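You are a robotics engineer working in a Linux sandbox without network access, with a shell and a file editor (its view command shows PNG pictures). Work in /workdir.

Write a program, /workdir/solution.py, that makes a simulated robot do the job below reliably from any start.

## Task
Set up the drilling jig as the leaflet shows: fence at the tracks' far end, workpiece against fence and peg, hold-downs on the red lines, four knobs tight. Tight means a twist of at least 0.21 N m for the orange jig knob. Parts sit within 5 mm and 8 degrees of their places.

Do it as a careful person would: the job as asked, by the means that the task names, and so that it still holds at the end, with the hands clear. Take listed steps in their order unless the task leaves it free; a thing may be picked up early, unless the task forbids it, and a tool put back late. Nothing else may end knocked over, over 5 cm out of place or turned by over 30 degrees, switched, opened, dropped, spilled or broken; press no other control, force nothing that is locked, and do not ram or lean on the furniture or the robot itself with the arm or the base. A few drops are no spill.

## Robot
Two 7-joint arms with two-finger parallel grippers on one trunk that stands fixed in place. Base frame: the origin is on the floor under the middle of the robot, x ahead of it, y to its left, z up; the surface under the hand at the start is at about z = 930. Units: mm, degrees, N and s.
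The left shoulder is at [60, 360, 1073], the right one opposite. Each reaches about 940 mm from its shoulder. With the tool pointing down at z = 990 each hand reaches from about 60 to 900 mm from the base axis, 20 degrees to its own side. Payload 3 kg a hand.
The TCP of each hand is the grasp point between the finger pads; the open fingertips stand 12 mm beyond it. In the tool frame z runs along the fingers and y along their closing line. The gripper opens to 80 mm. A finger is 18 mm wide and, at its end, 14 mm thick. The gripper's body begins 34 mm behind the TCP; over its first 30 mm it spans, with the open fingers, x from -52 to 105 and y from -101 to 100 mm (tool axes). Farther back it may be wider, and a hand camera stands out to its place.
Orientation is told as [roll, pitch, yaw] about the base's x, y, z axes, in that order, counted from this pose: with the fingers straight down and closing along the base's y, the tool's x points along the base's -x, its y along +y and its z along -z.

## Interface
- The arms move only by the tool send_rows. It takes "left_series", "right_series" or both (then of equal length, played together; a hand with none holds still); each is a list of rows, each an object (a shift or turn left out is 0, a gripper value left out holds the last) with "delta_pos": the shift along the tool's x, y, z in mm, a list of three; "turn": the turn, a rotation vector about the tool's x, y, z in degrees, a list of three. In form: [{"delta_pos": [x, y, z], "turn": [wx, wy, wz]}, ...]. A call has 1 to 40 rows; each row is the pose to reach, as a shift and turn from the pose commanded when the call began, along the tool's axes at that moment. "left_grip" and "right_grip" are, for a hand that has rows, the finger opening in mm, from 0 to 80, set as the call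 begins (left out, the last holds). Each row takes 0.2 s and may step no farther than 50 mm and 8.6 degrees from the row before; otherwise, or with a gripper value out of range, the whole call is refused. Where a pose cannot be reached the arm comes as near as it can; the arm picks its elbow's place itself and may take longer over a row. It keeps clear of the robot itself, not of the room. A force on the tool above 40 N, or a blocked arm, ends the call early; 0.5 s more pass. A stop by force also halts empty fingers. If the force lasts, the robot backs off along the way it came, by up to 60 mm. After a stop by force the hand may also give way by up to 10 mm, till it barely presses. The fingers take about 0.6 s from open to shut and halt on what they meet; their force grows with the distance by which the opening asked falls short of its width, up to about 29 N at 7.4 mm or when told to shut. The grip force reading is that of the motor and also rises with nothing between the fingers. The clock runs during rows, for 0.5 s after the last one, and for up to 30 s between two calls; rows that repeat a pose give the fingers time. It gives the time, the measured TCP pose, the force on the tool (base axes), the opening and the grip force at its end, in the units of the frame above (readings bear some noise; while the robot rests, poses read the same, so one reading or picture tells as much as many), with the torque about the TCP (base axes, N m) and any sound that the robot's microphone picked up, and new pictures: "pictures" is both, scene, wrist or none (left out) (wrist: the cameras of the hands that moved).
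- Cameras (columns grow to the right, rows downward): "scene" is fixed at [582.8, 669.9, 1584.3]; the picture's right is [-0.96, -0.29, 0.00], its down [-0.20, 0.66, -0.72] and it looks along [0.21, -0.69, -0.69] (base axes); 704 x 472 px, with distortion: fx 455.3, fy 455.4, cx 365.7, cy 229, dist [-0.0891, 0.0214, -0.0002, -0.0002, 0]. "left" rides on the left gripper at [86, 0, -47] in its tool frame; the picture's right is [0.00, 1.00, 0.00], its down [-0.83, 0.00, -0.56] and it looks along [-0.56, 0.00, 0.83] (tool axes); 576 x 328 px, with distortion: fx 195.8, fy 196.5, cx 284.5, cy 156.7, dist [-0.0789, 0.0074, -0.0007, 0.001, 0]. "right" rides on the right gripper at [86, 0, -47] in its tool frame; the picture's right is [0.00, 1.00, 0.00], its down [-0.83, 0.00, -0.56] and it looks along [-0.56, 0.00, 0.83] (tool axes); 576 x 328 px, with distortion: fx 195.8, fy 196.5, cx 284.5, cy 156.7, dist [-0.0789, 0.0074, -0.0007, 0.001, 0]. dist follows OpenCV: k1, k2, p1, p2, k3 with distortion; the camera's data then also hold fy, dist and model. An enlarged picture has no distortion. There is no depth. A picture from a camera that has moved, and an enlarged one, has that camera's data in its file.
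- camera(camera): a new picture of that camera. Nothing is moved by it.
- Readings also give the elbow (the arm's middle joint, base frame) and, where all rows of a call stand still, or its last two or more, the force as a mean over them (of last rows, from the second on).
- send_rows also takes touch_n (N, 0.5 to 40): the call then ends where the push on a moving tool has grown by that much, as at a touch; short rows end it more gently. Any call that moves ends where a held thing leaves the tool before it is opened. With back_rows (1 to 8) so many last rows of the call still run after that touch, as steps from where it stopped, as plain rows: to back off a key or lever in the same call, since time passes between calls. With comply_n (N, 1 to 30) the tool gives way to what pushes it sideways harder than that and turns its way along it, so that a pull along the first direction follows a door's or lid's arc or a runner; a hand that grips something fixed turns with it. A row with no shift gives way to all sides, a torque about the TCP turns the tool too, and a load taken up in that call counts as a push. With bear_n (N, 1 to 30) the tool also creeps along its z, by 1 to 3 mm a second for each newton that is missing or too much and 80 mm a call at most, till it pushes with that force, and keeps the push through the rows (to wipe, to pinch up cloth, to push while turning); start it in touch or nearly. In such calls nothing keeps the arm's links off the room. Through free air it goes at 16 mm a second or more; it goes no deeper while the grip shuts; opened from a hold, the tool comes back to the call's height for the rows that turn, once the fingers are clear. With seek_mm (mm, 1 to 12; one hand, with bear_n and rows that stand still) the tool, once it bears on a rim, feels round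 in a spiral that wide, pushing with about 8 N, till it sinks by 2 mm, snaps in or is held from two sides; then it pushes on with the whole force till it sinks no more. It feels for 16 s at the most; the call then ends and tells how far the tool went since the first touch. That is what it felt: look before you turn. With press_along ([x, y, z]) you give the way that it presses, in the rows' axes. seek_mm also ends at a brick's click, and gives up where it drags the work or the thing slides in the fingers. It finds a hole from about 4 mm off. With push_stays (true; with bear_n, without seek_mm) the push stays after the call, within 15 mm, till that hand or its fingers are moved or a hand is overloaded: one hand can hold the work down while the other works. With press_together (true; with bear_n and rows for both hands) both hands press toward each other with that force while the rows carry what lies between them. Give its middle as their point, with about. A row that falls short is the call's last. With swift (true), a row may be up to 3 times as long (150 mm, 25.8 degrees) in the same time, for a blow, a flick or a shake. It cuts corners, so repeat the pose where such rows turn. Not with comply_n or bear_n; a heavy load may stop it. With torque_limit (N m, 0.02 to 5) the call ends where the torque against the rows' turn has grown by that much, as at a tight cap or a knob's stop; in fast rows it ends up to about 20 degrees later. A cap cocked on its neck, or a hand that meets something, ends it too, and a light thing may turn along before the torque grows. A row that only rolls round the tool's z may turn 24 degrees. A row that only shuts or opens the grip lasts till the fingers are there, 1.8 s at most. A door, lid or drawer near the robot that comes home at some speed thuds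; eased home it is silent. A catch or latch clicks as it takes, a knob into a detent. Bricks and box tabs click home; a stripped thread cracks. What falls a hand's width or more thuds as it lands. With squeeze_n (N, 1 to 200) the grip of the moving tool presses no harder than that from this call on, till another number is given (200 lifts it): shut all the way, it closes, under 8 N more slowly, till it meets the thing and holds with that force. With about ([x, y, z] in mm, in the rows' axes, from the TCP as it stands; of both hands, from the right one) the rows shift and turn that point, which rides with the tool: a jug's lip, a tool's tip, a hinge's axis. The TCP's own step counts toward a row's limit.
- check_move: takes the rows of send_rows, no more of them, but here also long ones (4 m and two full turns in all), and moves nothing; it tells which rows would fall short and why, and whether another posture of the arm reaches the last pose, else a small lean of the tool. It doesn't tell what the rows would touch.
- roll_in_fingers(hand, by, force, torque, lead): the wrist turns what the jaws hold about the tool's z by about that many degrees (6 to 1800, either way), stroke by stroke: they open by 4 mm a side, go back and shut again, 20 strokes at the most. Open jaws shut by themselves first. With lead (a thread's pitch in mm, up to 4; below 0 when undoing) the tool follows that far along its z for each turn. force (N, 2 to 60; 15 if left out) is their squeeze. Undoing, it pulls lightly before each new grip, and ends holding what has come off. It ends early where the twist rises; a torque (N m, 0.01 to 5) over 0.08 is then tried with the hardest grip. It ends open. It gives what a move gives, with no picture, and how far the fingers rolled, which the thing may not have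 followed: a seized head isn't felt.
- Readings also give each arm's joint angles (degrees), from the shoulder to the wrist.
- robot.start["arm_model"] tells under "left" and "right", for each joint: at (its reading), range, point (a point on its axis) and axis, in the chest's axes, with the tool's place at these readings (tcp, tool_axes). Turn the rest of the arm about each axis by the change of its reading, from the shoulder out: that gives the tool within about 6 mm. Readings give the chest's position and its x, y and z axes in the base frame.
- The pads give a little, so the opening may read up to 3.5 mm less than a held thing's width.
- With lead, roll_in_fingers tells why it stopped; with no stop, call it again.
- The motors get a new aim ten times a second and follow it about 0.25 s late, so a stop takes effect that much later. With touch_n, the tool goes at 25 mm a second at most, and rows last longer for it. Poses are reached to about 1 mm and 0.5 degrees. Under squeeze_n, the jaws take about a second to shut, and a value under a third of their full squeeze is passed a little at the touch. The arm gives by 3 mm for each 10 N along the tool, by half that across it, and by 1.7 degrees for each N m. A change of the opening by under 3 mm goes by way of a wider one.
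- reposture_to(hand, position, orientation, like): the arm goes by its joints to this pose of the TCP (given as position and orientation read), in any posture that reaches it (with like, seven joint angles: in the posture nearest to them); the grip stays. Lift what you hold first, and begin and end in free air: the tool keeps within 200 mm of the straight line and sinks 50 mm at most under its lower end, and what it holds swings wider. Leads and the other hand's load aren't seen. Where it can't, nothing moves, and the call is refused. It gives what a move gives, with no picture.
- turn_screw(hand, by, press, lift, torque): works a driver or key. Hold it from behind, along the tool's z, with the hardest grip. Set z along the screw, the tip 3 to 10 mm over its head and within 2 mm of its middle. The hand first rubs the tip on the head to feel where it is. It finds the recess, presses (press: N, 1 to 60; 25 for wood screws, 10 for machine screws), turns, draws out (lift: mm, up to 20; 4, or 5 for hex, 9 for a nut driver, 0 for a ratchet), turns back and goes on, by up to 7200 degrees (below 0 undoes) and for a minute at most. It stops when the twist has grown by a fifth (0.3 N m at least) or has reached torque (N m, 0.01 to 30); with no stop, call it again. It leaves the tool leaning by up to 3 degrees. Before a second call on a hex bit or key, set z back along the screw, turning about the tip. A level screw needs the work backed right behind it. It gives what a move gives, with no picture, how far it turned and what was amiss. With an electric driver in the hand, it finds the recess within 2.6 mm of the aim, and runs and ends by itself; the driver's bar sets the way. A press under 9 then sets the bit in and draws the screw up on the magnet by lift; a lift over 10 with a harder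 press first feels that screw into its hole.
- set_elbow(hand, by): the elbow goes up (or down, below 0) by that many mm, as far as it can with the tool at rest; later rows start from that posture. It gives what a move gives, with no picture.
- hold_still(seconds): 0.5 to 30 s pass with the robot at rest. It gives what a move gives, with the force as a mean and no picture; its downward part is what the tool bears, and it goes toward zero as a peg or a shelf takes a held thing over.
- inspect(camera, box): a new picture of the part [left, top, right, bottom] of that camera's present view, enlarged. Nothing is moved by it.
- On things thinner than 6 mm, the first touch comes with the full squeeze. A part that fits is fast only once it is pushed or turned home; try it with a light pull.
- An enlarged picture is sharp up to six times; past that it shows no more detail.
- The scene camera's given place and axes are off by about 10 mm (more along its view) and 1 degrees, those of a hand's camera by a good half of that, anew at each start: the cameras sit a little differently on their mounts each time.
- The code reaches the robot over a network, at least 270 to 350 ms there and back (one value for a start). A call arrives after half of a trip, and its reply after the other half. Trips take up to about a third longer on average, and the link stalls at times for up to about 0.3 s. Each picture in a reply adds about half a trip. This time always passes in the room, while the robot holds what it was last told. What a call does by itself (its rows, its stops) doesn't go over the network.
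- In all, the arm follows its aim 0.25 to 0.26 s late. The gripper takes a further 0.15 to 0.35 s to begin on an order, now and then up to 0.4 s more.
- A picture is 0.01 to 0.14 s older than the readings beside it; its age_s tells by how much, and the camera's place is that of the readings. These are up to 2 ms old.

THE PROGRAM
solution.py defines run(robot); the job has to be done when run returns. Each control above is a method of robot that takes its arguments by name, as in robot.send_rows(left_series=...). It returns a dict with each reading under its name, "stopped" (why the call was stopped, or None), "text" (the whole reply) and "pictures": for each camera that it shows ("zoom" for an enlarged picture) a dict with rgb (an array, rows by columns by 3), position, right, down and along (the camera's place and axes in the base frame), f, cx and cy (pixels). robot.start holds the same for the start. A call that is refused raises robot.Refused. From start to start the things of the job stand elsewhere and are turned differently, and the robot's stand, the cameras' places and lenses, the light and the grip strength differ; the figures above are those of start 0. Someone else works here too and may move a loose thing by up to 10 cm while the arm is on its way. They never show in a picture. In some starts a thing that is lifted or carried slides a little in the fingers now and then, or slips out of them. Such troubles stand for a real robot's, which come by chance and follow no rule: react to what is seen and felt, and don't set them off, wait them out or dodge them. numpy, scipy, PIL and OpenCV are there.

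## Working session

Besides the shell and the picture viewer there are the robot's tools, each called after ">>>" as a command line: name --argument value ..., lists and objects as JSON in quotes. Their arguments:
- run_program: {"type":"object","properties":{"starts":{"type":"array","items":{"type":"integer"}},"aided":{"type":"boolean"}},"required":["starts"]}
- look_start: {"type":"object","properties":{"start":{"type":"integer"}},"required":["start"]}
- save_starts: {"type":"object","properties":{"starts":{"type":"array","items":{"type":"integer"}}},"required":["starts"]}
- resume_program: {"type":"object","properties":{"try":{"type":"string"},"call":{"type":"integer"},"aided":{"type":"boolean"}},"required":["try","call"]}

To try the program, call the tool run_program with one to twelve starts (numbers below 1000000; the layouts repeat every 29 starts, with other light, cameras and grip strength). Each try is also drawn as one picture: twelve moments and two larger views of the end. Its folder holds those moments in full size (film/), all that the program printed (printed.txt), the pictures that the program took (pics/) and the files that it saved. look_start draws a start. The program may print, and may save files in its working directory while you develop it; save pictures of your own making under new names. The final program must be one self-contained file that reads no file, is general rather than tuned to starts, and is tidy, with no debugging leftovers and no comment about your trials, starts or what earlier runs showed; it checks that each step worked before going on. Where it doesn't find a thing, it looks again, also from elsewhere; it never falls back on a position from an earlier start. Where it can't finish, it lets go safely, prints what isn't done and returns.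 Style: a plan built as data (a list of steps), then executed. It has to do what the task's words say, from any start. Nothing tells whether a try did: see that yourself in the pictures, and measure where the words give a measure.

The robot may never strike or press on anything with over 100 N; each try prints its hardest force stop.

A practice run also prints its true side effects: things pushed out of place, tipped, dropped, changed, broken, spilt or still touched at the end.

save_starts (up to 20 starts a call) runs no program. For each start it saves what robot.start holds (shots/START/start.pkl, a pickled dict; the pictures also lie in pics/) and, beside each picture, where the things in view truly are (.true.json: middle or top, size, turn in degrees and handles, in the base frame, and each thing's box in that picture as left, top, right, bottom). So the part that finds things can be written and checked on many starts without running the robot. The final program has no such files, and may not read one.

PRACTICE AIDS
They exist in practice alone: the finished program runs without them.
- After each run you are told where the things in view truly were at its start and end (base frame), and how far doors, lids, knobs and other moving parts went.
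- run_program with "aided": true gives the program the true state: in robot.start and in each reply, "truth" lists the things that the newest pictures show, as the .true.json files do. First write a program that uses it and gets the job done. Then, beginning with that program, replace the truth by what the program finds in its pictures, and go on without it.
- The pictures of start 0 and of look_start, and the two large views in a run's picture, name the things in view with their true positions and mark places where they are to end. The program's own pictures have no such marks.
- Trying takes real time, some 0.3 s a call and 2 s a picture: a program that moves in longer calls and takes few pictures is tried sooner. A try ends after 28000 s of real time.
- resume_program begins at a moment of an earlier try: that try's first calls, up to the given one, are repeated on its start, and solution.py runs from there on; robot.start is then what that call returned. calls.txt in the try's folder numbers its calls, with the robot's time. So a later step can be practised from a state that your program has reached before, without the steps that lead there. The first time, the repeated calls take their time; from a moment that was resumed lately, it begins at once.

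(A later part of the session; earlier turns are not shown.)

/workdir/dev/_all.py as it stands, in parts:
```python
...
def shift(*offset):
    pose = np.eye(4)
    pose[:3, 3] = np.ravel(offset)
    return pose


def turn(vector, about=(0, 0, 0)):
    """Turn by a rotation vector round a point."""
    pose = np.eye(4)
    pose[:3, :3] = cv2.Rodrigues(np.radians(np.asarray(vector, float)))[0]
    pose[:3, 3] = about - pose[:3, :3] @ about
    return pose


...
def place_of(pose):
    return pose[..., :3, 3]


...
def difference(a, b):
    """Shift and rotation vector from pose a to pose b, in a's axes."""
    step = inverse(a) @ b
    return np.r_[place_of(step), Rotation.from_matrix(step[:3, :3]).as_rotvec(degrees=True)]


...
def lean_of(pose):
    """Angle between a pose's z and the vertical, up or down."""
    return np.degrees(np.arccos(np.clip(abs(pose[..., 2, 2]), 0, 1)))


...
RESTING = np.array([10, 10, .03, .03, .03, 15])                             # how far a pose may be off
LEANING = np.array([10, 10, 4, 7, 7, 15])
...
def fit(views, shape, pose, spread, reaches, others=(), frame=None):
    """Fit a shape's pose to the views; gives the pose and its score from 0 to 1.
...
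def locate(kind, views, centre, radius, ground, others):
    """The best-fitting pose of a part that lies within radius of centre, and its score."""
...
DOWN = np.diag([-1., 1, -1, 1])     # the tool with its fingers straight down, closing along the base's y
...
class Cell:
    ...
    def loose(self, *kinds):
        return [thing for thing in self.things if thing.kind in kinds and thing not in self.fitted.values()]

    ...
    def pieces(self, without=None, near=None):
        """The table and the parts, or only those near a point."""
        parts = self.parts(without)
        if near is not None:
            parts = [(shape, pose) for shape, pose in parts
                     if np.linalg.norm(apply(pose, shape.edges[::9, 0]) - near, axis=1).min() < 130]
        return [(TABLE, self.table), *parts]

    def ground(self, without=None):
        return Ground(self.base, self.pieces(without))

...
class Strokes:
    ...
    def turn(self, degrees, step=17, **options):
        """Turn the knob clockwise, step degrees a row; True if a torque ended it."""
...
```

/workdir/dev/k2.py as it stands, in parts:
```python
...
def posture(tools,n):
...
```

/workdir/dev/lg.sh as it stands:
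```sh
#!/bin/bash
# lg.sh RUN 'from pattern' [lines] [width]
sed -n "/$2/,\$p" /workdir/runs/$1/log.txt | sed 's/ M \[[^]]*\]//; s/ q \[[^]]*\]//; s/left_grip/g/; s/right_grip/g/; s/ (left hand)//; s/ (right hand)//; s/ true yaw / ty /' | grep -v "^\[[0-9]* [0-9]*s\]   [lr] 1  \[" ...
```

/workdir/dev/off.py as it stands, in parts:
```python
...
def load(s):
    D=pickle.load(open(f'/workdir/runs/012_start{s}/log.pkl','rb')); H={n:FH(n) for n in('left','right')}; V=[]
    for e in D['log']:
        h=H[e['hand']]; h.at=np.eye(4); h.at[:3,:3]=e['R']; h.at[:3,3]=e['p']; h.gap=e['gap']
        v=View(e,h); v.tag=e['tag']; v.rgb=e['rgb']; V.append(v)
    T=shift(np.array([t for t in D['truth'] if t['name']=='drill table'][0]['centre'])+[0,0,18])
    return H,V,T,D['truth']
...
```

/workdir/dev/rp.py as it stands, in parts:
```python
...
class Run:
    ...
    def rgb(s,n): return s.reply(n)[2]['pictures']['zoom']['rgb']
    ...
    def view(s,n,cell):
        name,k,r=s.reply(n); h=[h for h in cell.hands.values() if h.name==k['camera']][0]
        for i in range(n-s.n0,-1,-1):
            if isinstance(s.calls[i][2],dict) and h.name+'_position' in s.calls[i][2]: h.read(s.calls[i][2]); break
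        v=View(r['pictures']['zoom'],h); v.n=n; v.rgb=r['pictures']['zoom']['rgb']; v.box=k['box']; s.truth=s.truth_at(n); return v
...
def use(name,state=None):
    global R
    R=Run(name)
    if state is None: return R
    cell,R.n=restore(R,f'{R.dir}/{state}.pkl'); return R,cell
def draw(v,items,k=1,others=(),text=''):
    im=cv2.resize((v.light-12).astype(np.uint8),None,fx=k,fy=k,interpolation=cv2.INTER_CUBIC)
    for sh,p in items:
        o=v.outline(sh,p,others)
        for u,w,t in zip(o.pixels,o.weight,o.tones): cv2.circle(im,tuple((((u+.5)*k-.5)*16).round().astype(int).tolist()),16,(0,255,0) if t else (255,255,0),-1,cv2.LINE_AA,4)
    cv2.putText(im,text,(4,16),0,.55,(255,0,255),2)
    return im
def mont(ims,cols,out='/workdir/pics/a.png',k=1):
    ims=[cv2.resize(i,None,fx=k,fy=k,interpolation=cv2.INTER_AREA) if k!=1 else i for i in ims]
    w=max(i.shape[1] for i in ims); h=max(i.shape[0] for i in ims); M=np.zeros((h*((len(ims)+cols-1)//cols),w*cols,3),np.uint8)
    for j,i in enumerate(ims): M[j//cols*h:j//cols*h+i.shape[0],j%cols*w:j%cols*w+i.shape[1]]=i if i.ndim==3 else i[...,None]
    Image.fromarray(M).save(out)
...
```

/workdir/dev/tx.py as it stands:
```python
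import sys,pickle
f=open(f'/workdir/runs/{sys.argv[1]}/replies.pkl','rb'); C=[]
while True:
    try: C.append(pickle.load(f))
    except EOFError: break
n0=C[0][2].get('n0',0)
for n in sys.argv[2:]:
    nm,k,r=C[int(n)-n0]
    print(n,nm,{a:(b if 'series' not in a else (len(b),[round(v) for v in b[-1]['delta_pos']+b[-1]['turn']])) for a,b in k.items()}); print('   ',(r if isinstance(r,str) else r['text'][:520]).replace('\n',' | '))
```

```bash
cd /workdir; dev/lg.sh 023_start73 'STEP 1 ' 90 170 | grep -aE "locate|confirm|PICK|TROUBLE|lower|load " | head -24; echo; dev/lg.sh 023_start74 'STEP 1 ' 30 170 | grep -aE "locate|confirm|PICK|TROUBLE" | head; echo; dev/lg.sh 023_start74 'STEP 9 ' 50 170 | grep -aE "measure|refit|table|confirm|PICK|TROUBLE|touch_n': 34" | head -20
```

```text
[93 167s] locate peg [93] 0.78 [724.5 444.7 938.2] yaw -147.2 tilt 90.0 ERR [-0.5  0.7  0.2] ty 10.0 tilt 90
[93 167s] locate peg [93, 82] 0.77 [724.6 444.6 938.2] yaw 48.3 tilt 90.0 ERR [-0.4  0.6  0.2] ty 10.0 tilt 90
[93 167s] relocate True peg 0.78 [724.6 444.6 938.2] yaw 48.3 tilt 90.0 ERR [-0.4  0.6  0.2] ty 10.0 tilt 90
[94 167s] PICK peg left cost 32.6 lean 0>0 final False tcp [-7.  0. 36.]
[97 181s] TROUBLE the peg has been moved
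[130 256s] locate peg [130] 0.00 [714.6 436.5 938.2] yaw 90.3 tilt 90.0 ERR [  -1.4 -102.5    0.2] ty 7.0 tilt 90
[132 256s] locate peg [132] 0.80 [716.  539.6 938.2] yaw -82.9 tilt 90.0 ERR [-0.   0.6  0.2] ty 7.0 tilt 90
[132 256s] relocate False peg 0.78 [724.6 444.6 938.2] yaw 48.3 tilt 90.0 ERR [  8.6 -94.4   0.2] ty 7.0 tilt 90
[132 256s] TROUBLE the peg is no longer where it lay
[150 298s] locate peg [150] 0.82 [716.3 539.3 938.2] yaw -76.2 tilt 90.0 ERR [0.3 0.3 0.2] ty 7.0 tilt 90
[150 298s] locate peg [150, 132] 0.76 [716.2 539.5 938.2] yaw -81.4 tilt 90.0 ERR [0.2 0.5 0.2] ty 7.0 tilt 90
[150 298s] relocate True peg 0.82 [716.2 539.5 938.2] yaw -81.4 tilt 90.0 ERR [0.2 0.5 0.2] ty 7.0 tilt 90
[151 298s] PICK peg left cost 32.6 lean 0>0 final False tcp [-7.  0.  9.]
[154 311s] confirm peg [716.5 539.2 938.2] yaw -82.5 tilt 90.0 ERR [0.5 0.2 0.2] ty 7.0 tilt 90
[160 324s] load before peg [645.7  38.5 996.1] yaw -165.2 tilt 89.8 ERR [-0.3 -0.5  0.1] ty 60.0 tilt 90
[161 324s] load peg slid [-0.  0. -0.  0. -0.  0.] [645.7  38.5 996.1] yaw -165.2 tilt 89.8 ERR [-0.3 -0.5  0.1] ty 60.0 tilt 90
[166 332s] lower left -0.4
[171 342s] locate peg [171] 0.86 [649.4  41.4 986.2] yaw -68.1 tilt 90.0 ERR [ 0.4 -0.6  0.2] ty 60.0 tilt 90
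[171 342s] relocate True peg 0.86 [649.4  41.4 986.2] yaw -68.1 tilt 90.0 ERR [ 0.4 -0.6  0.2] ty 60.0 tilt 90
[172 342s] PICK peg left cost 19.0 lean 50>40 final True tcp [-9.29  0.   39.3 ]
[175 353s] confirm peg [649.4  41.3 986.2] yaw 150.1 tilt 90.0 ERR [ 0.4 -0.7  0.2] ty 60.0 tilt 90
[180 366s] load before peg [ 757.8  112.  1011.5] yaw 0.1 tilt 0.2 ERR [-0.2 -0.   0.5] ty -59.0 tilt 1
[181 366s] load peg slid [ 0.  0.  0. -0.  0.  0.] [ 757.8  112.  1011.5] yaw 0.1 tilt 0.2 ERR [-0.2 -0.   0.5] ty -59.0 tilt 1
[183 374s] lower left 0.0

[96 159s] locate peg [96] 0.69 [865.4 428.5 964.4] yaw -1.5 tilt 0.0 ERR [-0.6  0.5  0.4] ty -23.0 tilt 0
[96 159s] locate peg [96, 88] 0.60 [865.6 428.5 964.4] yaw -3.2 tilt 0.0 ERR [-0.4  0.5  0.4] ty -23.0 tilt 0
[96 159s] relocate True peg 0.69 [865.6 428.5 964.4] yaw -3.2 tilt 0.0 ERR [-0.4  0.5  0.4] ty -23.0 tilt 0
[97 159s] PICK peg left cost 0.5 lean 10>10 final True tcp [-0.52  0.   38.95]
[100 170s] TROUBLE the peg has been moved
[132 229s] locate peg [132] 0.64 [865.6 429.4 964.4] yaw -0.5 tilt 0.0 ERR [-0.4  1.4  0.4] ty -23.0 tilt 0
[132 229s] locate peg [132, 96] 0.54 [865.7 429.2 964.4] yaw 7.7 tilt 0.0 ERR [-0.3  1.2  0.4] ty -23.0 tilt 0
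[132 229s] relocate True peg 0.64 [865.7 429.2 964.4] yaw 7.7 tilt 0.0 ERR [-0.3  1.2  0.4] ty -23.0 tilt 0
[133 229s] PICK peg left cost 1.8 lean 10>10 final True tcp [-0.52  0.   38.95]

[478 964s] === STEP 9 table back in its place
[483 968s] refit 483 [721.6  84.8 960.1] yaw 8.5 tilt 0.0 ERR [ 0.6 -1.2  0.1] ty -82.0 tilt 0
[483 968s] measure True peg 482 0.77 [758.5 163.9 980.6] yaw 54.2 tilt 0.1 ERR [ 0.5 -1.1  0.6] ty 23.0 tilt 0 rel [ 48.11  72.79 -19.99]
[483 968s] TROUBLE no hand gets at it
[510 1017s] refit 510 [721.6  85.7 960.1] yaw 8.5 tilt 0.0 ERR [ 0.6 -0.3  0.1] ty -82.0 tilt 0
[510 1017s] measure True peg 509 0.66 [758.4 165.1 980.6] yaw 34.5 tilt 0.1 ERR [0.4 0.1 0.6] ty 23.0 tilt 0 rel [ 48.18  73.09 -19.99]
[511 1017s] PICK peg left cost 8.1 lean 0>0 final True tcp [-4.33  2.5  44.5 ]
[514 1027s] confirm peg [758.5 164.8 980.6] yaw 29.5 tilt 0.1 ERR [ 0.5 -0.2  0.6] ty 23.0 tilt 0
[517 1036s]   l 19 {'touch_n': 34} [805.7, 161.3, 1003.1] [0.2, 0.5, -0.4] F [-16.8, 1.5, 3.0] g 14.7  
[522 1043s] table [757.1  89.6 960.1] yaw 0.5 tilt 0.0 ERR [0.1 0.6 0.1] ty -90.0 tilt 0
[526 1050s] refit 526 [757.3  88.7 960.1] yaw 0.4 tilt 0.0 ERR [ 0.3 -0.3  0.1] ty -90.0 tilt 0
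[526 1050s] measure True peg 525 0.62 [804.2 162.  980.6] yaw 1.3 tilt 0.1 ERR [-0.8 -0.   0.6] ty 15.0 tilt 0 rel [ 47.48  72.96 -20.  ]
[529 1055s] refit 529 [757.7  89.7 960.1] yaw 0.5 tilt 0.0 ERR [0.7 0.7 0.1] ty -90.0 tilt 0
[533 1061s] PICK bolt left cost 5.0 lean 30>30 final True tcp [-0.75  1.3  38.6 ]
[536 1072s] confirm bolt [936.7 358.6 966. ] yaw 54.9 tilt 0.0 ERR [-0.3  0.6 -1. ] ty 145.0 tilt 0
```

```bash
cd /workdir; dev/lg.sh 023_start77 '^\[49[3-9] ' 10 190; echo; dev/lg.sh 023_start84 '^\[33[1-9] ' 10 190; echo; dev/lg.sh 023_start72 'STEP 14' 200 170 | grep -aE "STEP|measure|STROKE|lower|touch_n': 4|TROUBLE"
```

```text
[493 967s]   l 24  [399.5, 419.9, 1118.4] [0.1, -0.1, 0.1] F [0.7, 0.0, 0.1] g 79.7  
[495 971s]   r 15 {'g': 80.0} [680.8, -163.6, 1012.8] [0.0, 15.0, -0.1] F [0.2, 0.4, -1.0] g 79.7  
[496 971s] locate work [496] 0.82 [ 655.  -169.   953.2] yaw 89.9 tilt 0.6 ERR [0.  0.  1.2] ty 0.0 tilt 0
[496 971s] locate work [496, 56] 0.79 [ 654.9 -168.8  952. ] yaw 89.9 tilt 0.0 ERR [-0.1  0.2  0. ] ty 0.0 tilt 0
[496 971s] relocate True work 0.82 [ 654.9 -168.8  952. ] yaw 89.9 tilt 0.0 ERR [-0.1  0.2  0. ] ty 0.0 tilt 0
[497 971s] PICK work right cost 4.7 lean 0>0 final True tcp [  0. -20.  16.]
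[499 976s]   r 6 {'g': 68.0} [673.6, -166.8, 988.1] [0.1, -0.1, -0.1] F [-0.2, -0.5, 0.2] g 67.7  
[500 976s] confirm work [ 655.1 -169.   952. ] yaw 89.9 tilt 0.0 ERR [0.1 0.  0. ] ty 0.0 tilt 0
[501 979s]   r 8 {'touch_n': 5} [673.7, -167.1, 959.1] [0.1, -0.1, -0.1] F [-0.6, -0.6, 0.8] g 67.4 stopped in row 8: TOUCH 
[501 979s] TROUBLE the fingers met something on the way down

[332 634s]   l 23 {'g': 80.0} [561.9, -243.5, 999.9] [0.5, 14.5, 41.9] F [0.1, 0.2, 1.1] g 79.9  
[333 634s] locate knob [333] 0.82 [ 542.1 -261.7  940.9] yaw 41.2 tilt 0.0 ERR [ 0.1  0.3 -0.1] ty 101.0 tilt 0
[333 634s] locate knob [333, 64] 0.72 [ 542.  -261.7  940.9] yaw 41.1 tilt 0.0 ERR [ 0.   0.3 -0.1] ty 101.0 tilt 0
[333 634s] relocate True knob 0.82 [ 542.  -261.7  940.9] yaw 41.1 tilt 0.0 ERR [ 0.   0.3 -0.1] ty 101.0 tilt 0
[334 634s] PICK knob left cost 8.8 lean 20>20 final True tcp [-2.07  1.2  22.08]
[336 642s]   l 10 {'g': 42.8} [540.8, -262.0, 978.7] [0.6, -20.0, 11.0] F [-0.2, -0.6, 0.1] g 43.1  
[337 642s] confirm knob [ 542.2 -261.7  940.9] yaw 41.3 tilt 0.0 ERR [ 0.2  0.3 -0.1] ty 101.0 tilt 0
[338 645s]   l 8 {'touch_n': 5} [541.1, -262.0, 951.1] [0.5, -20.0, 11.1] F [-1.0, 0.8, 0.7] g 43.1 stopped in row 8: TOUCH 
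[338 645s] TROUBLE the fingers met something on the way down
[340 651s]   l 25  [398.8, 416.4, 1119.6] [0.3, -0.1, 0.2] F [0.2, 0.1, 0.8] g 43.1  

[662 1310s] === STEP 14 right hold-down
[666 1314s] measure True bolt 665 0.70 [729.9 -61.5 991.5] yaw -38.4 tilt 0.0 ERR [-1.1 -1.5 -0.5] ty 90.0 tilt 0 rel [  20.11 -100.52  -10.68]
[688 1358s]   r 26 {'touch_n': 4} [729.8, -43.4, 1007.4] [0.1, 0.0, 90.3] F [-0.3, 0.5, 0.6] g 23.7 stopped in row 25: TOUCH 
[688 1358s] lower left 0.5
[694 1364s] measure True hold 693 0.67 [729.5 -52.7 994.1] yaw 90.3 tilt 0.0 ERR [-0.5 -0.7  0.1] ty -90.0 tilt 0 rel [  18.67 -100.47   -0.  ]
[694 1364s] === STEP 15 right clamp knob
[698 1367s] measure True bolt 697 0.76 [730.5 -60.2 991.5] yaw -69.0 tilt 0.0 ERR [-0.5  0.8 -0.5] ty 90.0 tilt 0 rel [ 19.53 -99.28 -10.68]
[716 1399s] lower left 1.1
[725 1412s] measure True knob 724 0.73 [ 729.5  -60.1 1027.6] yaw 0.3 tilt 0.0 ERR [-0.5 -0.1  0.6] ty 0.0 tilt 0 rel [ 19.1  -99.53  38.5 ]
[725 1412s] STROKE right (240, 45) lean 0
[752 1490s] measure True knob 751 0.81 [ 731.3  -60.5 1021.1] yaw -48.9 tilt 0.0 ERR [0.3 0.5 0.1] ty -49.0 tilt 0 rel [ 15.83 -99.83  31.99]
[752 1490s] STROKE right (240, 30) lean 0
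[761 1513s]   r 9 {'touch_n': 4} [735.1, -60.8, 1029.6] [0.5, 0.2, -4.3] F [-0.4, 0.3, 0.3] g 29.6 stopped in row 9: TOUCH 
[770 1525s] measure True knob 769 0.68 [ 734.5  -60.7 1021.1] yaw -48.9 tilt 0.0 ERR [-0.5  0.3  0.1] ty -49.0 tilt 0 rel [ 23.29 -99.89  32.01]
[770 1525s] STROKE right (240, 30) lean 0
[780 1546s]   r 7 {'touch_n': 4} [731.5, -60.7, 1028.5] [-0.3, 0.1, -4.1] F [0.6, 0.9, 0.0] g 29.5 stopped in row 7: TOUCH 
[789 1558s] measure True knob 788 0.65 [ 733.2  -60.8 1021.1] yaw -43.0 tilt 0.0 ERR [0.2 0.2 0.1] ty -43.0 tilt 0 rel [ 22.03 -99.78  32.01]
[789 1558s] STROKE right (240, 15) lean 0
[802 1580s] === STEP 16 left clamp knob
[807 1585s] measure True bolt 806 0.65 [728.1 139.2 991.3] yaw 178.0 tilt 0.0 ERR [-0.9  0.2 -0.7] ty 90.0 tilt 0 rel [ 16.68 100.03 -10.68]
[825 1637s] lower left -0.4
[850 1679s] lower left 0.5
[859 1690s] measure True knob 858 0.75 [ 729.7  138.7 1027.4] yaw 45.6 tilt 0.0 ERR [-0.3 -0.3  0.4] ty -75.0 tilt 0 rel [19.04 99.82 38.4 ]
[859 1690s] STROKE left (240, 45) lean 0
[887 1769s] measure True knob 886 0.65 [ 731.3  137.4 1021. ] yaw 19.0 tilt 0.0 ERR [-0.7 -0.6 -0. ] ty -101.0 tilt 0 rel [20.24 98.91 32.01]
[887 1769s] STROKE left (240, 15) lean 0
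```

```bash
cd /workdir; python3 dev/fin.py 022_start29 022_start33 022_start37 022_start39 022_start42; python3 - <<'E'
import pickle
f=open('/workdir/runs/023_start72/replies.pkl','rb'); C=[]
while True:
    try: C.append(pickle.load(f))
    except EOFError: break
t=[c[2]['truth'] for c in C if isinstance(c[2],dict) and 'truth' in c[2]][-1]
print(type(t), t.keys() if isinstance(t,dict) else '')
for x in (t['things'] if isinstance(t,dict) else t):
    if 'knob' in x['name'] or 'hold' in x['name']: print(x)
E
dev/lg.sh 023_start72 '^\[789 ' 1 100; sed -n '/^\[789 /,/STEP 16/p' runs/023_start72/log.txt | sed 's/ q \[[^]]*\]//' | cut -c1-170; python3 dev/tx.py 023_start77 501 | cut -c1-300; grep -a "^\[501 " runs/023_start77/log.txt | head -1| cut -c1-400
```

```text
022_start29 T [1. 0.] 0.0 P(0,1 z980) F(0,0 0°) W(0,1 0°) H(-1,1 0°) H(0,1 0°) K(-2,1) K(0,0) K(-1,0) K(0,0)
022_start33 T [1. 0.] 0.0 P(0,1 z980) F(0,0 0°) W(-2,1 0°) H(-1,0 1°) H(-2,0 0°) K(0,0) K(-2,0) K(-2,0) K(-1,0)
022_start37 T [1. 0.] 0.0 P(0,1 z980) F(0,0 0°) W(-2,1 0°) H(0,0 0°) H(-3,0 -1°) K(0,0) K(-2,0) K(0,0) K(-4,0)
022_start39 T [0. 0.] 0.0 P(0,0 z980) F(-2,-1 0°) W(-2,1 -1°) H(0,-1 -1°) H(-2,0 0°) K(-2,-1) K(-2,-1) K(0,0) K(-2,0)
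022_start42 T [0. 0.] 0.0 P(1,1 z980) F(0,0 -1°) W(0,1 -1°) H(0,0 -1°) H(-1,0 -1°) K(0,0) K(-2,0) K(0,0) K(-1,0)
<class 'list'> 
{'name': 'hold-down arm', 'centre': [734.0, -51.0, 994.0], 'size': [82.0, 24.0, 32.0], 'yaw': -95.0, 'tilt': 0, 'foot_top_z': [978.0, 1010.0]}
{'name': 'hold-down arm', 'centre': [731.0, 129.0, 994.0], 'size': [82.0, 24.0, 32.0], 'yaw': 91.0, 'tilt': 0, 'foot_top_z': [978.0, 1010.0]}
{'name': 'orange jig knob', 'centre': [796.0, 139.0, 1021.0], 'size': [30.0, 35.0, 22.0], 'yaw': 39.0, 'tilt': 0, 'foot_top_z': [1010.0, 1032.0]}
{'name': 'orange jig knob', 'centre': [732.0, 138.0, 1021.0], 'size': [30.0, 35.0, 22.0], 'yaw': -165.0, 'tilt': 0, 'foot_top_z': [1010.0, 1032.0]}
{'name': 'orange jig knob', 'centre': [796.0, -61.0, 1021.0], 'size': [30.0, 35.0, 22.0], 'yaw': -133.0, 'tilt': 0, 'foot_top_z': [1010.0, 1032.0]}
{'name': 'orange jig knob', 'centre': [733.0, -61.0, 1021.0], 'size': [30.0, 35.0, 22.0], 'yaw': -83.0, 'tilt': 0, 'foot_top_z': [1010.0, 1032.0]}
[789 1558s] refit 789 [711.2  39.  960.1] yaw -0.1 tilt 0.1 ERR [ 1.2 -0.   0.1] ty -90.0 tilt 0
[789 1558s] refit 789 [711.2  39.  960.1] yaw -0.1 tilt 0.1 ERR [ 1.2 -0.   0.1] true yaw -90.0 tilt 0
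[789 1558s] measure True knob 788 0.65 [ 733.2  -60.8 1021.1] yaw -43.0 tilt 0.0 ERR [0.2 0.2 0.1] true yaw -43.0 tilt 0 rel [ 22.03 -99.78  32.01]
[789 1558s] STROKE right (240, 15) lean 0
[791 1564s]   r 6 {'right_grip': 42.8} [733.8, -62.2, 1058.4] [0.1, 0.0, 166.9] F [0.0, 0.2, 1.0] M [-0.01, 0.02, -0.03] g 42.5  
[793 1567s]   r 8 {'touch_n': 5} [732.7, -60.8, 1028.3] [0.2, 0.0, 166.9] F [-0.7, 0.1, -0.2] M [-0.01, -0.02, -0.04] g 42.5  
[794 1568s]   r 1 {'right_grip': 0.0} [732.9, -60.7, 1028.5] [0.1, 0.0, 166.9] F [0.0, 0.3, 0.2] M [0.01, 0.05, 0.02] g 29.8  
[795 1570s]   r 3 {'swift': False} [732.9, -60.7, 1028.5] [0.1, 0.0, 161.6] F [-3.6, 0.4, 1.6] M [-0.03, -0.02, 0.18] g 29.8  
[796 1571s]   r 3 {'swift': False} [732.9, -60.6, 1028.5] [0.1, 0.0, 155.3] F [0.3, 1.9, -0.4] M [0.01, 0.13, 0.16] g 29.8  
[797 1573s]   r 3 {'swift': False} [733.0, -60.6, 1028.4] [0.2, -0.2, 149.5] F [-7.3, -2.3, 0.9] M [-0.08, -0.21, 0.25] g 29.8  
[798 1574s]   r 3 {'swift': False} [733.0, -60.5, 1028.4] [0.2, -0.4, 143.7] F [-7.8, -3.4, 0.7] M [-0.11, -0.22, 0.36] g 29.8  
[799 1575s]   r 3 {'swift': False} [733.0, -60.5, 1028.4] [0.2, -0.4, 137.8] F [2.7, 3.2, -0.8] M [-0.11, -0.07, 0.43] g 29.8  
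[800 1577s]   r 3 {'swift': False} [733.1, -60.5, 1028.4] [0.4, -0.3, 131.8] F [-7.1, -4.3, 1.2] M [0.13, -0.39, 0.46] g 29.8  
[801 1578s]   r 3 {'swift': False} [733.2, -60.5, 1028.4] [0.3, -0.3, 126.0] F [-1.4, 0.5, 2.0] M [0.17, -0.45, 0.54] g 29.9  
[802 1580s]   r 1 {'right_grip': 42.8} [733.2, -60.6, 1028.5] [0.3, -0.4, 125.9] F [0.1, 0.0, -0.8] M [-0.01, 0.0, 0.01] g 42.8  
[802 1580s] === STEP 16 left clamp knob
501 send_rows {'right_series': (8, [0, 0, 30, 0, 0, 0]), 'touch_n': 5}
    clock: 978.8 | left_position: [399.6, 420.0, 1118.4] | left_orientation: [0.2, 0.0, 0.0] | left_force: [0.4, -0.4, 0.8] | left_moment: [0.02, 0.0, 0.01] | left_finger_gap: 79.7 | left_grip_force: 0.0 | left_joint angles: [-24.9, -39.7, 12.6, 147.4, 8.3, 71.8, -17.8] | left_elbow: [-58.4, 286.3, 
[501 979s]   r 8 {'touch_n': 5} [673.7, -167.1, 959.1] [0.1, -0.1, -0.1] F [-0.6, -0.6, 0.8] M [0.03, 0.0, -0.03] g 67.4 q [8, 23, 11, 104, -5, 53, 21] stopped in row 8 (right hand): TOUCH 
```

```bash
cd /workdir/dev; python3 - <<'E'
from rp import *
ims=[]
for n,k in (('023_start74',100),('023_start77',500),('023_start84',337),('023_start80',857)):
    r=Run(n); im=r.rgb(k).copy(); cv2.putText(im,f'{n} {k}',(4,16),0,.6,(255,0,255),2); ims.append(im)
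mont(ims,2)
E
```

```text
(no output)
```

View /workdir/pics/a.png

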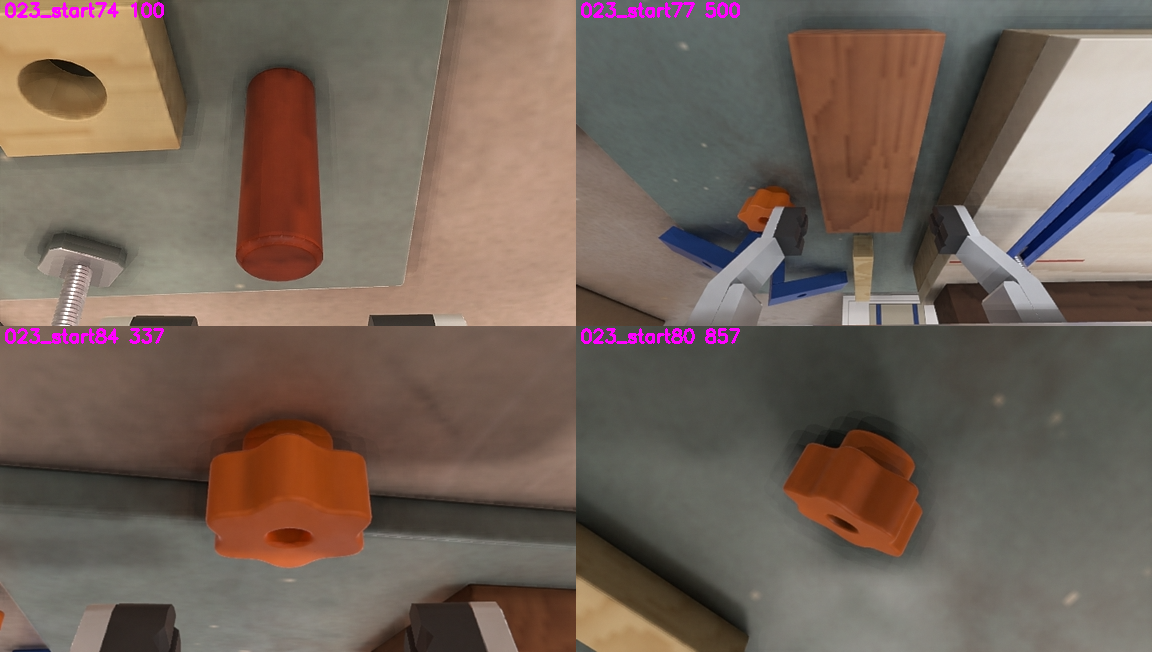

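```bash
cd /workdir/dev; cat > k3.py <<'E'
from rp import *
r,cell=use('023_start74','state1'); r.quiet=True
peg=cell.loose('peg')[0]; v96=r.view(96,cell); 
pose,s=locate('peg',[v96,peg.views[0]],peg.middle,13,cell.ground(peg),cell.pieces(peg,peg.middle)); peg.pose=pose; peg.views=[v96]
v=r.view(100,cell); others=cell.pieces(peg,peg.middle)
p,sc=fit([v,v96],peg.shape,peg.pose,RESTING/(3,3,1,1,1,3),(3,2,1.2,.8,.7),others); print(place_of(pose),place_of(p),sc)
p2,s2=fit([v],peg.shape,p,RESTING/(9,9,1,1,1,9),(1.2,.8,.7),others); print(place_of(p2),s2)
p3,s3=fit([v],peg.shape,p,RESTING,(4,3,2,1.2,.8,.7),others); print(place_of(p3),s3)
p4,s4=fit([v],peg.shape,p,LEANING,(4,3,2,1.2,.8,.7),others); print(place_of(p4),s4,lean_of(p4))
print([t for t in r.truth if 'peg' in t['name']])
mont([draw(v,[(peg.shape,p)],1,others),draw(v96,[(peg.shape,p)],1,others)],2)
E
python3 k3.py; dev=1; sed -n '/^\[9[7-9] /p;/^\[13[4-9] /p' ../runs/023_start74/log.txt | cut -c1-200
```

```text
[865.57 428.47 941.9 ] [865.48 428.44 941.9 ] 0.36917332418010884
[866.3  427.03 941.9 ] 0.2404484280229839
[866.8  426.49 941.9 ] 0.8266771773563327
[866.58 426.47 942.39] 0.8542053142307178 1.3471380235397965
[{'name': 'stop peg', 'centre': [866.0, 428.0, 964.0], 'size': [16.0, 16.0, 45.0], 'yaw': -23.0, 'tilt': 0, 'foot_top_z': [942.0, 987.0]}]
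[97 159s] PICK peg left cost 0.5 lean 10>10 final True tcp [-0.52  0.   38.95]
[99 170s]   l 19 {'left_grip': 28.0} [866.1, 428.0, 1010.9] [-0.1, -10.0, -3.4] F [-0.1, 0.3, -0.2] M [-0.01, -0.02, 0.01] g 28.1 q [11, 53, -30, 54, 28, 69, -18]  
[135 236s]   l 6 {'left_grip': 28.0} [865.9, 428.7, 1009.7] [0.0, 9.9, -172.7] F [-0.6, -0.4, 0.0] M [-0.02, -0.02, -0.01] g 27.5 q [1, 50, -10, 55, 8, 66, -181]  
[136 236s] confirm peg [865.7 429.1 964.4] yaw 8.2 tilt 0.0 ERR [-0.3  1.1  0.4] true yaw -23.0 tilt 0
[137 239s]   l 8 {'touch_n': 5} [865.3, 428.6, 979.9] [0.0, 10.0, -172.2] F [0.2, -0.3, 0.7] M [0.02, -0.02, -0.01] g 27.5 q [1, 51, -10, 58, 8, 62, -180]  
[138 240s]   l 1  [865.3, 428.8, 981.6] [0.0, 10.0, -171.6] F [-0.4, -0.1, -0.1] M [0.0, 0.0, 0.0] g 27.5 q [1, 50, -10, 58, 8, 62, -180]  
[139 242s]   l 1 {'left_grip': 0.0} [865.3, 428.7, 981.3] [0.0, 10.0, -171.7] F [0.5, 0.2, -0.1] M [-0.02, 0.02, 0.02] g 14.8 q [1, 50, -10, 58, 8, 62, -180]  
```

View /workdir/pics/a.png

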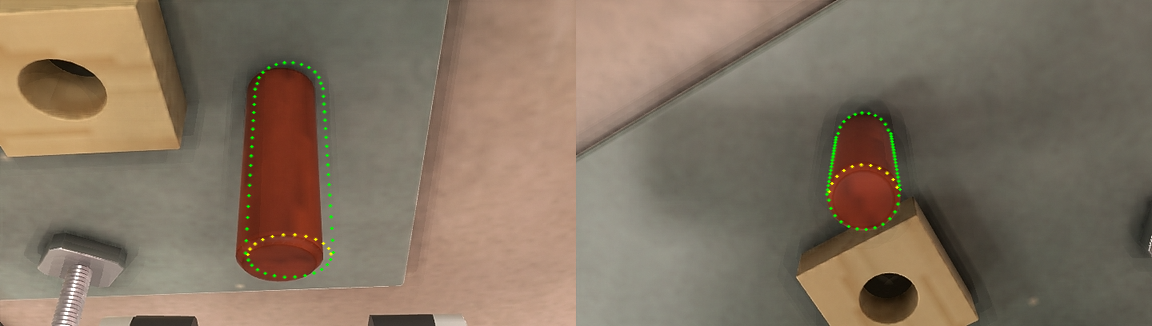

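```bash
cd /workdir/dev; cat > k4.py <<'E'
from rp import *
for name in sys.argv[1:]:
    r=Run(name); last={}; M={'left':[],'right':[]}
    for i,(nm,k,rep) in enumerate(r.calls):
        if not isinstance(rep,dict): continue
        if nm=='inspect':
            p=rep['pictures']['zoom']; C=np.eye(4); C[:3]=np.array([p['right'],p['down'],p['along'],p['position']]).T
            M[k['camera']].append((i,np.linalg.inv(last[k['camera']])@C))
            if i<20 and len(M['left'])==1: print(list(rep.keys()),{a:b for a,b in p.items() if a!='rgb'})
        for h in M:
            if h+'_position' in rep: last[h]=shift(rep[h+'_position'])@turn(Rotation.from_euler('xyz',rep[h+'_orientation'],degrees=True).as_rotvec(degrees=True))@DOWN
    for h,v in M.items():
        ref=v[0][1]; d=np.array([difference(ref,m) for i,m in v]); d-=np.median(d,0); n=np.linalg.norm(d[:,:3],axis=1); a=np.linalg.norm(d[:,3:],axis=1)
        print(name,h,len(v),np.percentile(n,[50,90,99,100]).round(2),np.percentile(a,[50,90,99,100]).round(2),[(v[j][0],n[j].round(1)) for j in np.argsort(-n)[:6]])
E
python3 k4.py 023_start74 023_start72 023_start59; grep -a "calibrate" ../runs/023_start74/log.txt | cut -c1-220
```

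```text
['stopped', 'text', '0.79 times; it has an f, cx and cy of its own', 'truth', 'pictures'] {'position': array([ 384.2,  122.5, 1346.8]), 'right': array([0., 1., 0.]), 'down': array([ 0.83, -0.  ,  0.56]), 'along': array([ 0.56,  0.  , -0.83]), 'f': 154.6, 'cx': 286.6, 'cy': 154.5, 'age_s': 0.052}
023_start74 left 105 [0.64 0.94 1.32 1.52] [0.13 0.19 0.22 0.27] [(132, np.float64(1.5)), (194, np.float64(1.3)), (592, np.float64(1.1)), (413, np.float64(1.1)), (126, np.float64(1.1)), (259, np.float64(1.0))]
023_start74 right 41 [0.79 2.87 3.16 3.2 ] [0.11 0.24 0.28 0.28] [(33, np.float64(3.2)), (34, np.float64(3.1)), (35, np.float64(3.1)), (36, np.float64(3.1)), (295, np.float64(2.9)), (41, np.float64(2.5))]
['stopped', 'text', '0.79 times; it has an f, cx and cy of its own', 'truth', 'pictures'] {'position': array([ 407.3,  188.4, 1240.2]), 'right': array([-0.,  1., -0.]), 'down': array([0.83, 0.  , 0.56]), 'along': array([ 0.56,  0.  , -0.83]), 'f': 154.6, 'cx': 286.6, 'cy': 154.5, 'age_s': 0.039}
023_start72 left 92 [0.58 1.02 1.2  1.2 ] [0.07 0.12 0.13 0.14] [(370, np.float64(1.2)), (371, np.float64(1.2)), (27, np.float64(1.2)), (398, np.float64(1.1)), (397, np.float64(1.1)), (11, np.float64(1.1))]
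023_start72 right 88 [0.89 1.83 2.38 2.38] [0.07 0.12 0.16 0.19] [(39, np.float64(2.4)), (40, np.float64(2.4)), (41, np.float64(2.3)), (725, np.float64(2.1)), (724, np.float64(2.1)), (810, np.float64(2.0))]
['stopped', 'text', '0.79 times; it has an f, cx and cy of its own', 'truth', 'pictures'] {'position': array([ 383.7,  122.9, 1317.7]), 'right': array([ 0.,  1., -0.]), 'down': array([ 0.83, -0.  ,  0.56]), 'along': array([ 0.56, -0.  , -0.83]), 'f': 154.6, 'cx': 286.6, 'cy': 154.5, 'age_s': 0.014}
023_start59 left 65 [0.59 0.87 1.32 1.32] [0.11 0.16 0.32 0.54] [(27, np.float64(1.3)), (28, np.float64(1.3)), (26, np.float64(1.3)), (16, np.float64(1.1)), (18, np.float64(1.0)), (17, np.float64(1.0))]
023_start59 right 116 [1.17 2.32 2.77 2.83] [0.11 0.16 0.28 0.62] [(750, np.float64(2.8)), (749, np.float64(2.8)), (241, np.float64(2.6)), (41, np.float64(2.4)), (40, np.float64(2.4)), (721, np.float64(2.4))]
[28 35s] calibrate [760.1  89.7 960.1] yaw 0.1 tilt 0.1 ERR [ 0.1 -0.3  0.1] true yaw -90.0 tilt 0 [0.79 0.78 0.82 0.85 0.75 0.52 0.73 0.74 0.6  0.77 0.86 0.85 0.82]
[51 69s] calibrate [759.6  89.6 960.1] yaw 0.4 tilt 0.0 ERR [-0.4 -0.4  0.1] true yaw -90.0 tilt 0 [0.77 0.78 0.81 0.84 0.89 0.67 0.68 0.85 0.7  0.81 0.87 0.81 0.85]
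[51 69s] calibrate [759.7  89.6 960.1] yaw 0.3 tilt 0.1 ERR [-0.3 -0.4  0.1] true yaw -90.0 tilt 0 [0.8  0.59 0.75 0.65 0.45 0.84 0.88 0.79 0.82 0.9  0.68 0.69 0.86 0.7  0.77 0.88 0.8  0.83]
```

```bash
cd /workdir/dev; cat ed.py; cat >> k2.py <<'E'
w,ro,be,sp=posture(T,2); k=(Q[:,5]>30)&(abs(Q[:,4])>30)
for s in (1,-1): print(s,np.median((ro/Q[:,4])[k&(side==s)]))
E
python3 k2.py | tail -2
```

```text
def sub(f,a,b,n=1):
    f='/workdir/'+f; s=open(f).read(); assert s.count(a)>=1,(f,a); assert n==0 or s.count(a)==n,(f,a,s.count(a)); open(f,'w').write(s.replace(a,b))
def cut(f,a,b,new):
    f='/workdir/'+f; s=open(f).read(); i=s.index(a); j=s.index(b,i) if b else len(s); open(f,'w').write(s[:i]+new+s[j:])
A,B,C,D,E,F,G,H,I,J=['src/'+x+'.py' for x in('a_geometry','b_parts','c_vision','d_room','e_hand','f_cell','g_plan','h_skills','i_jobs','j_run')]
1 -0.3735238714212504
-1 0.4013431286493638/workdir/dev/k2.py:30: RuntimeWarning: divide by zero encountered in divide
  for s in (1,-1): print(s,np.median((ro/Q[:,4])[k&(side==s)]))
/workdir/dev/k2.py:30: RuntimeWarning: invalid value encountered in divide
  for s in (1,-1): print(s,np.median((ro/Q[:,4])[k&(side==s)]))
```

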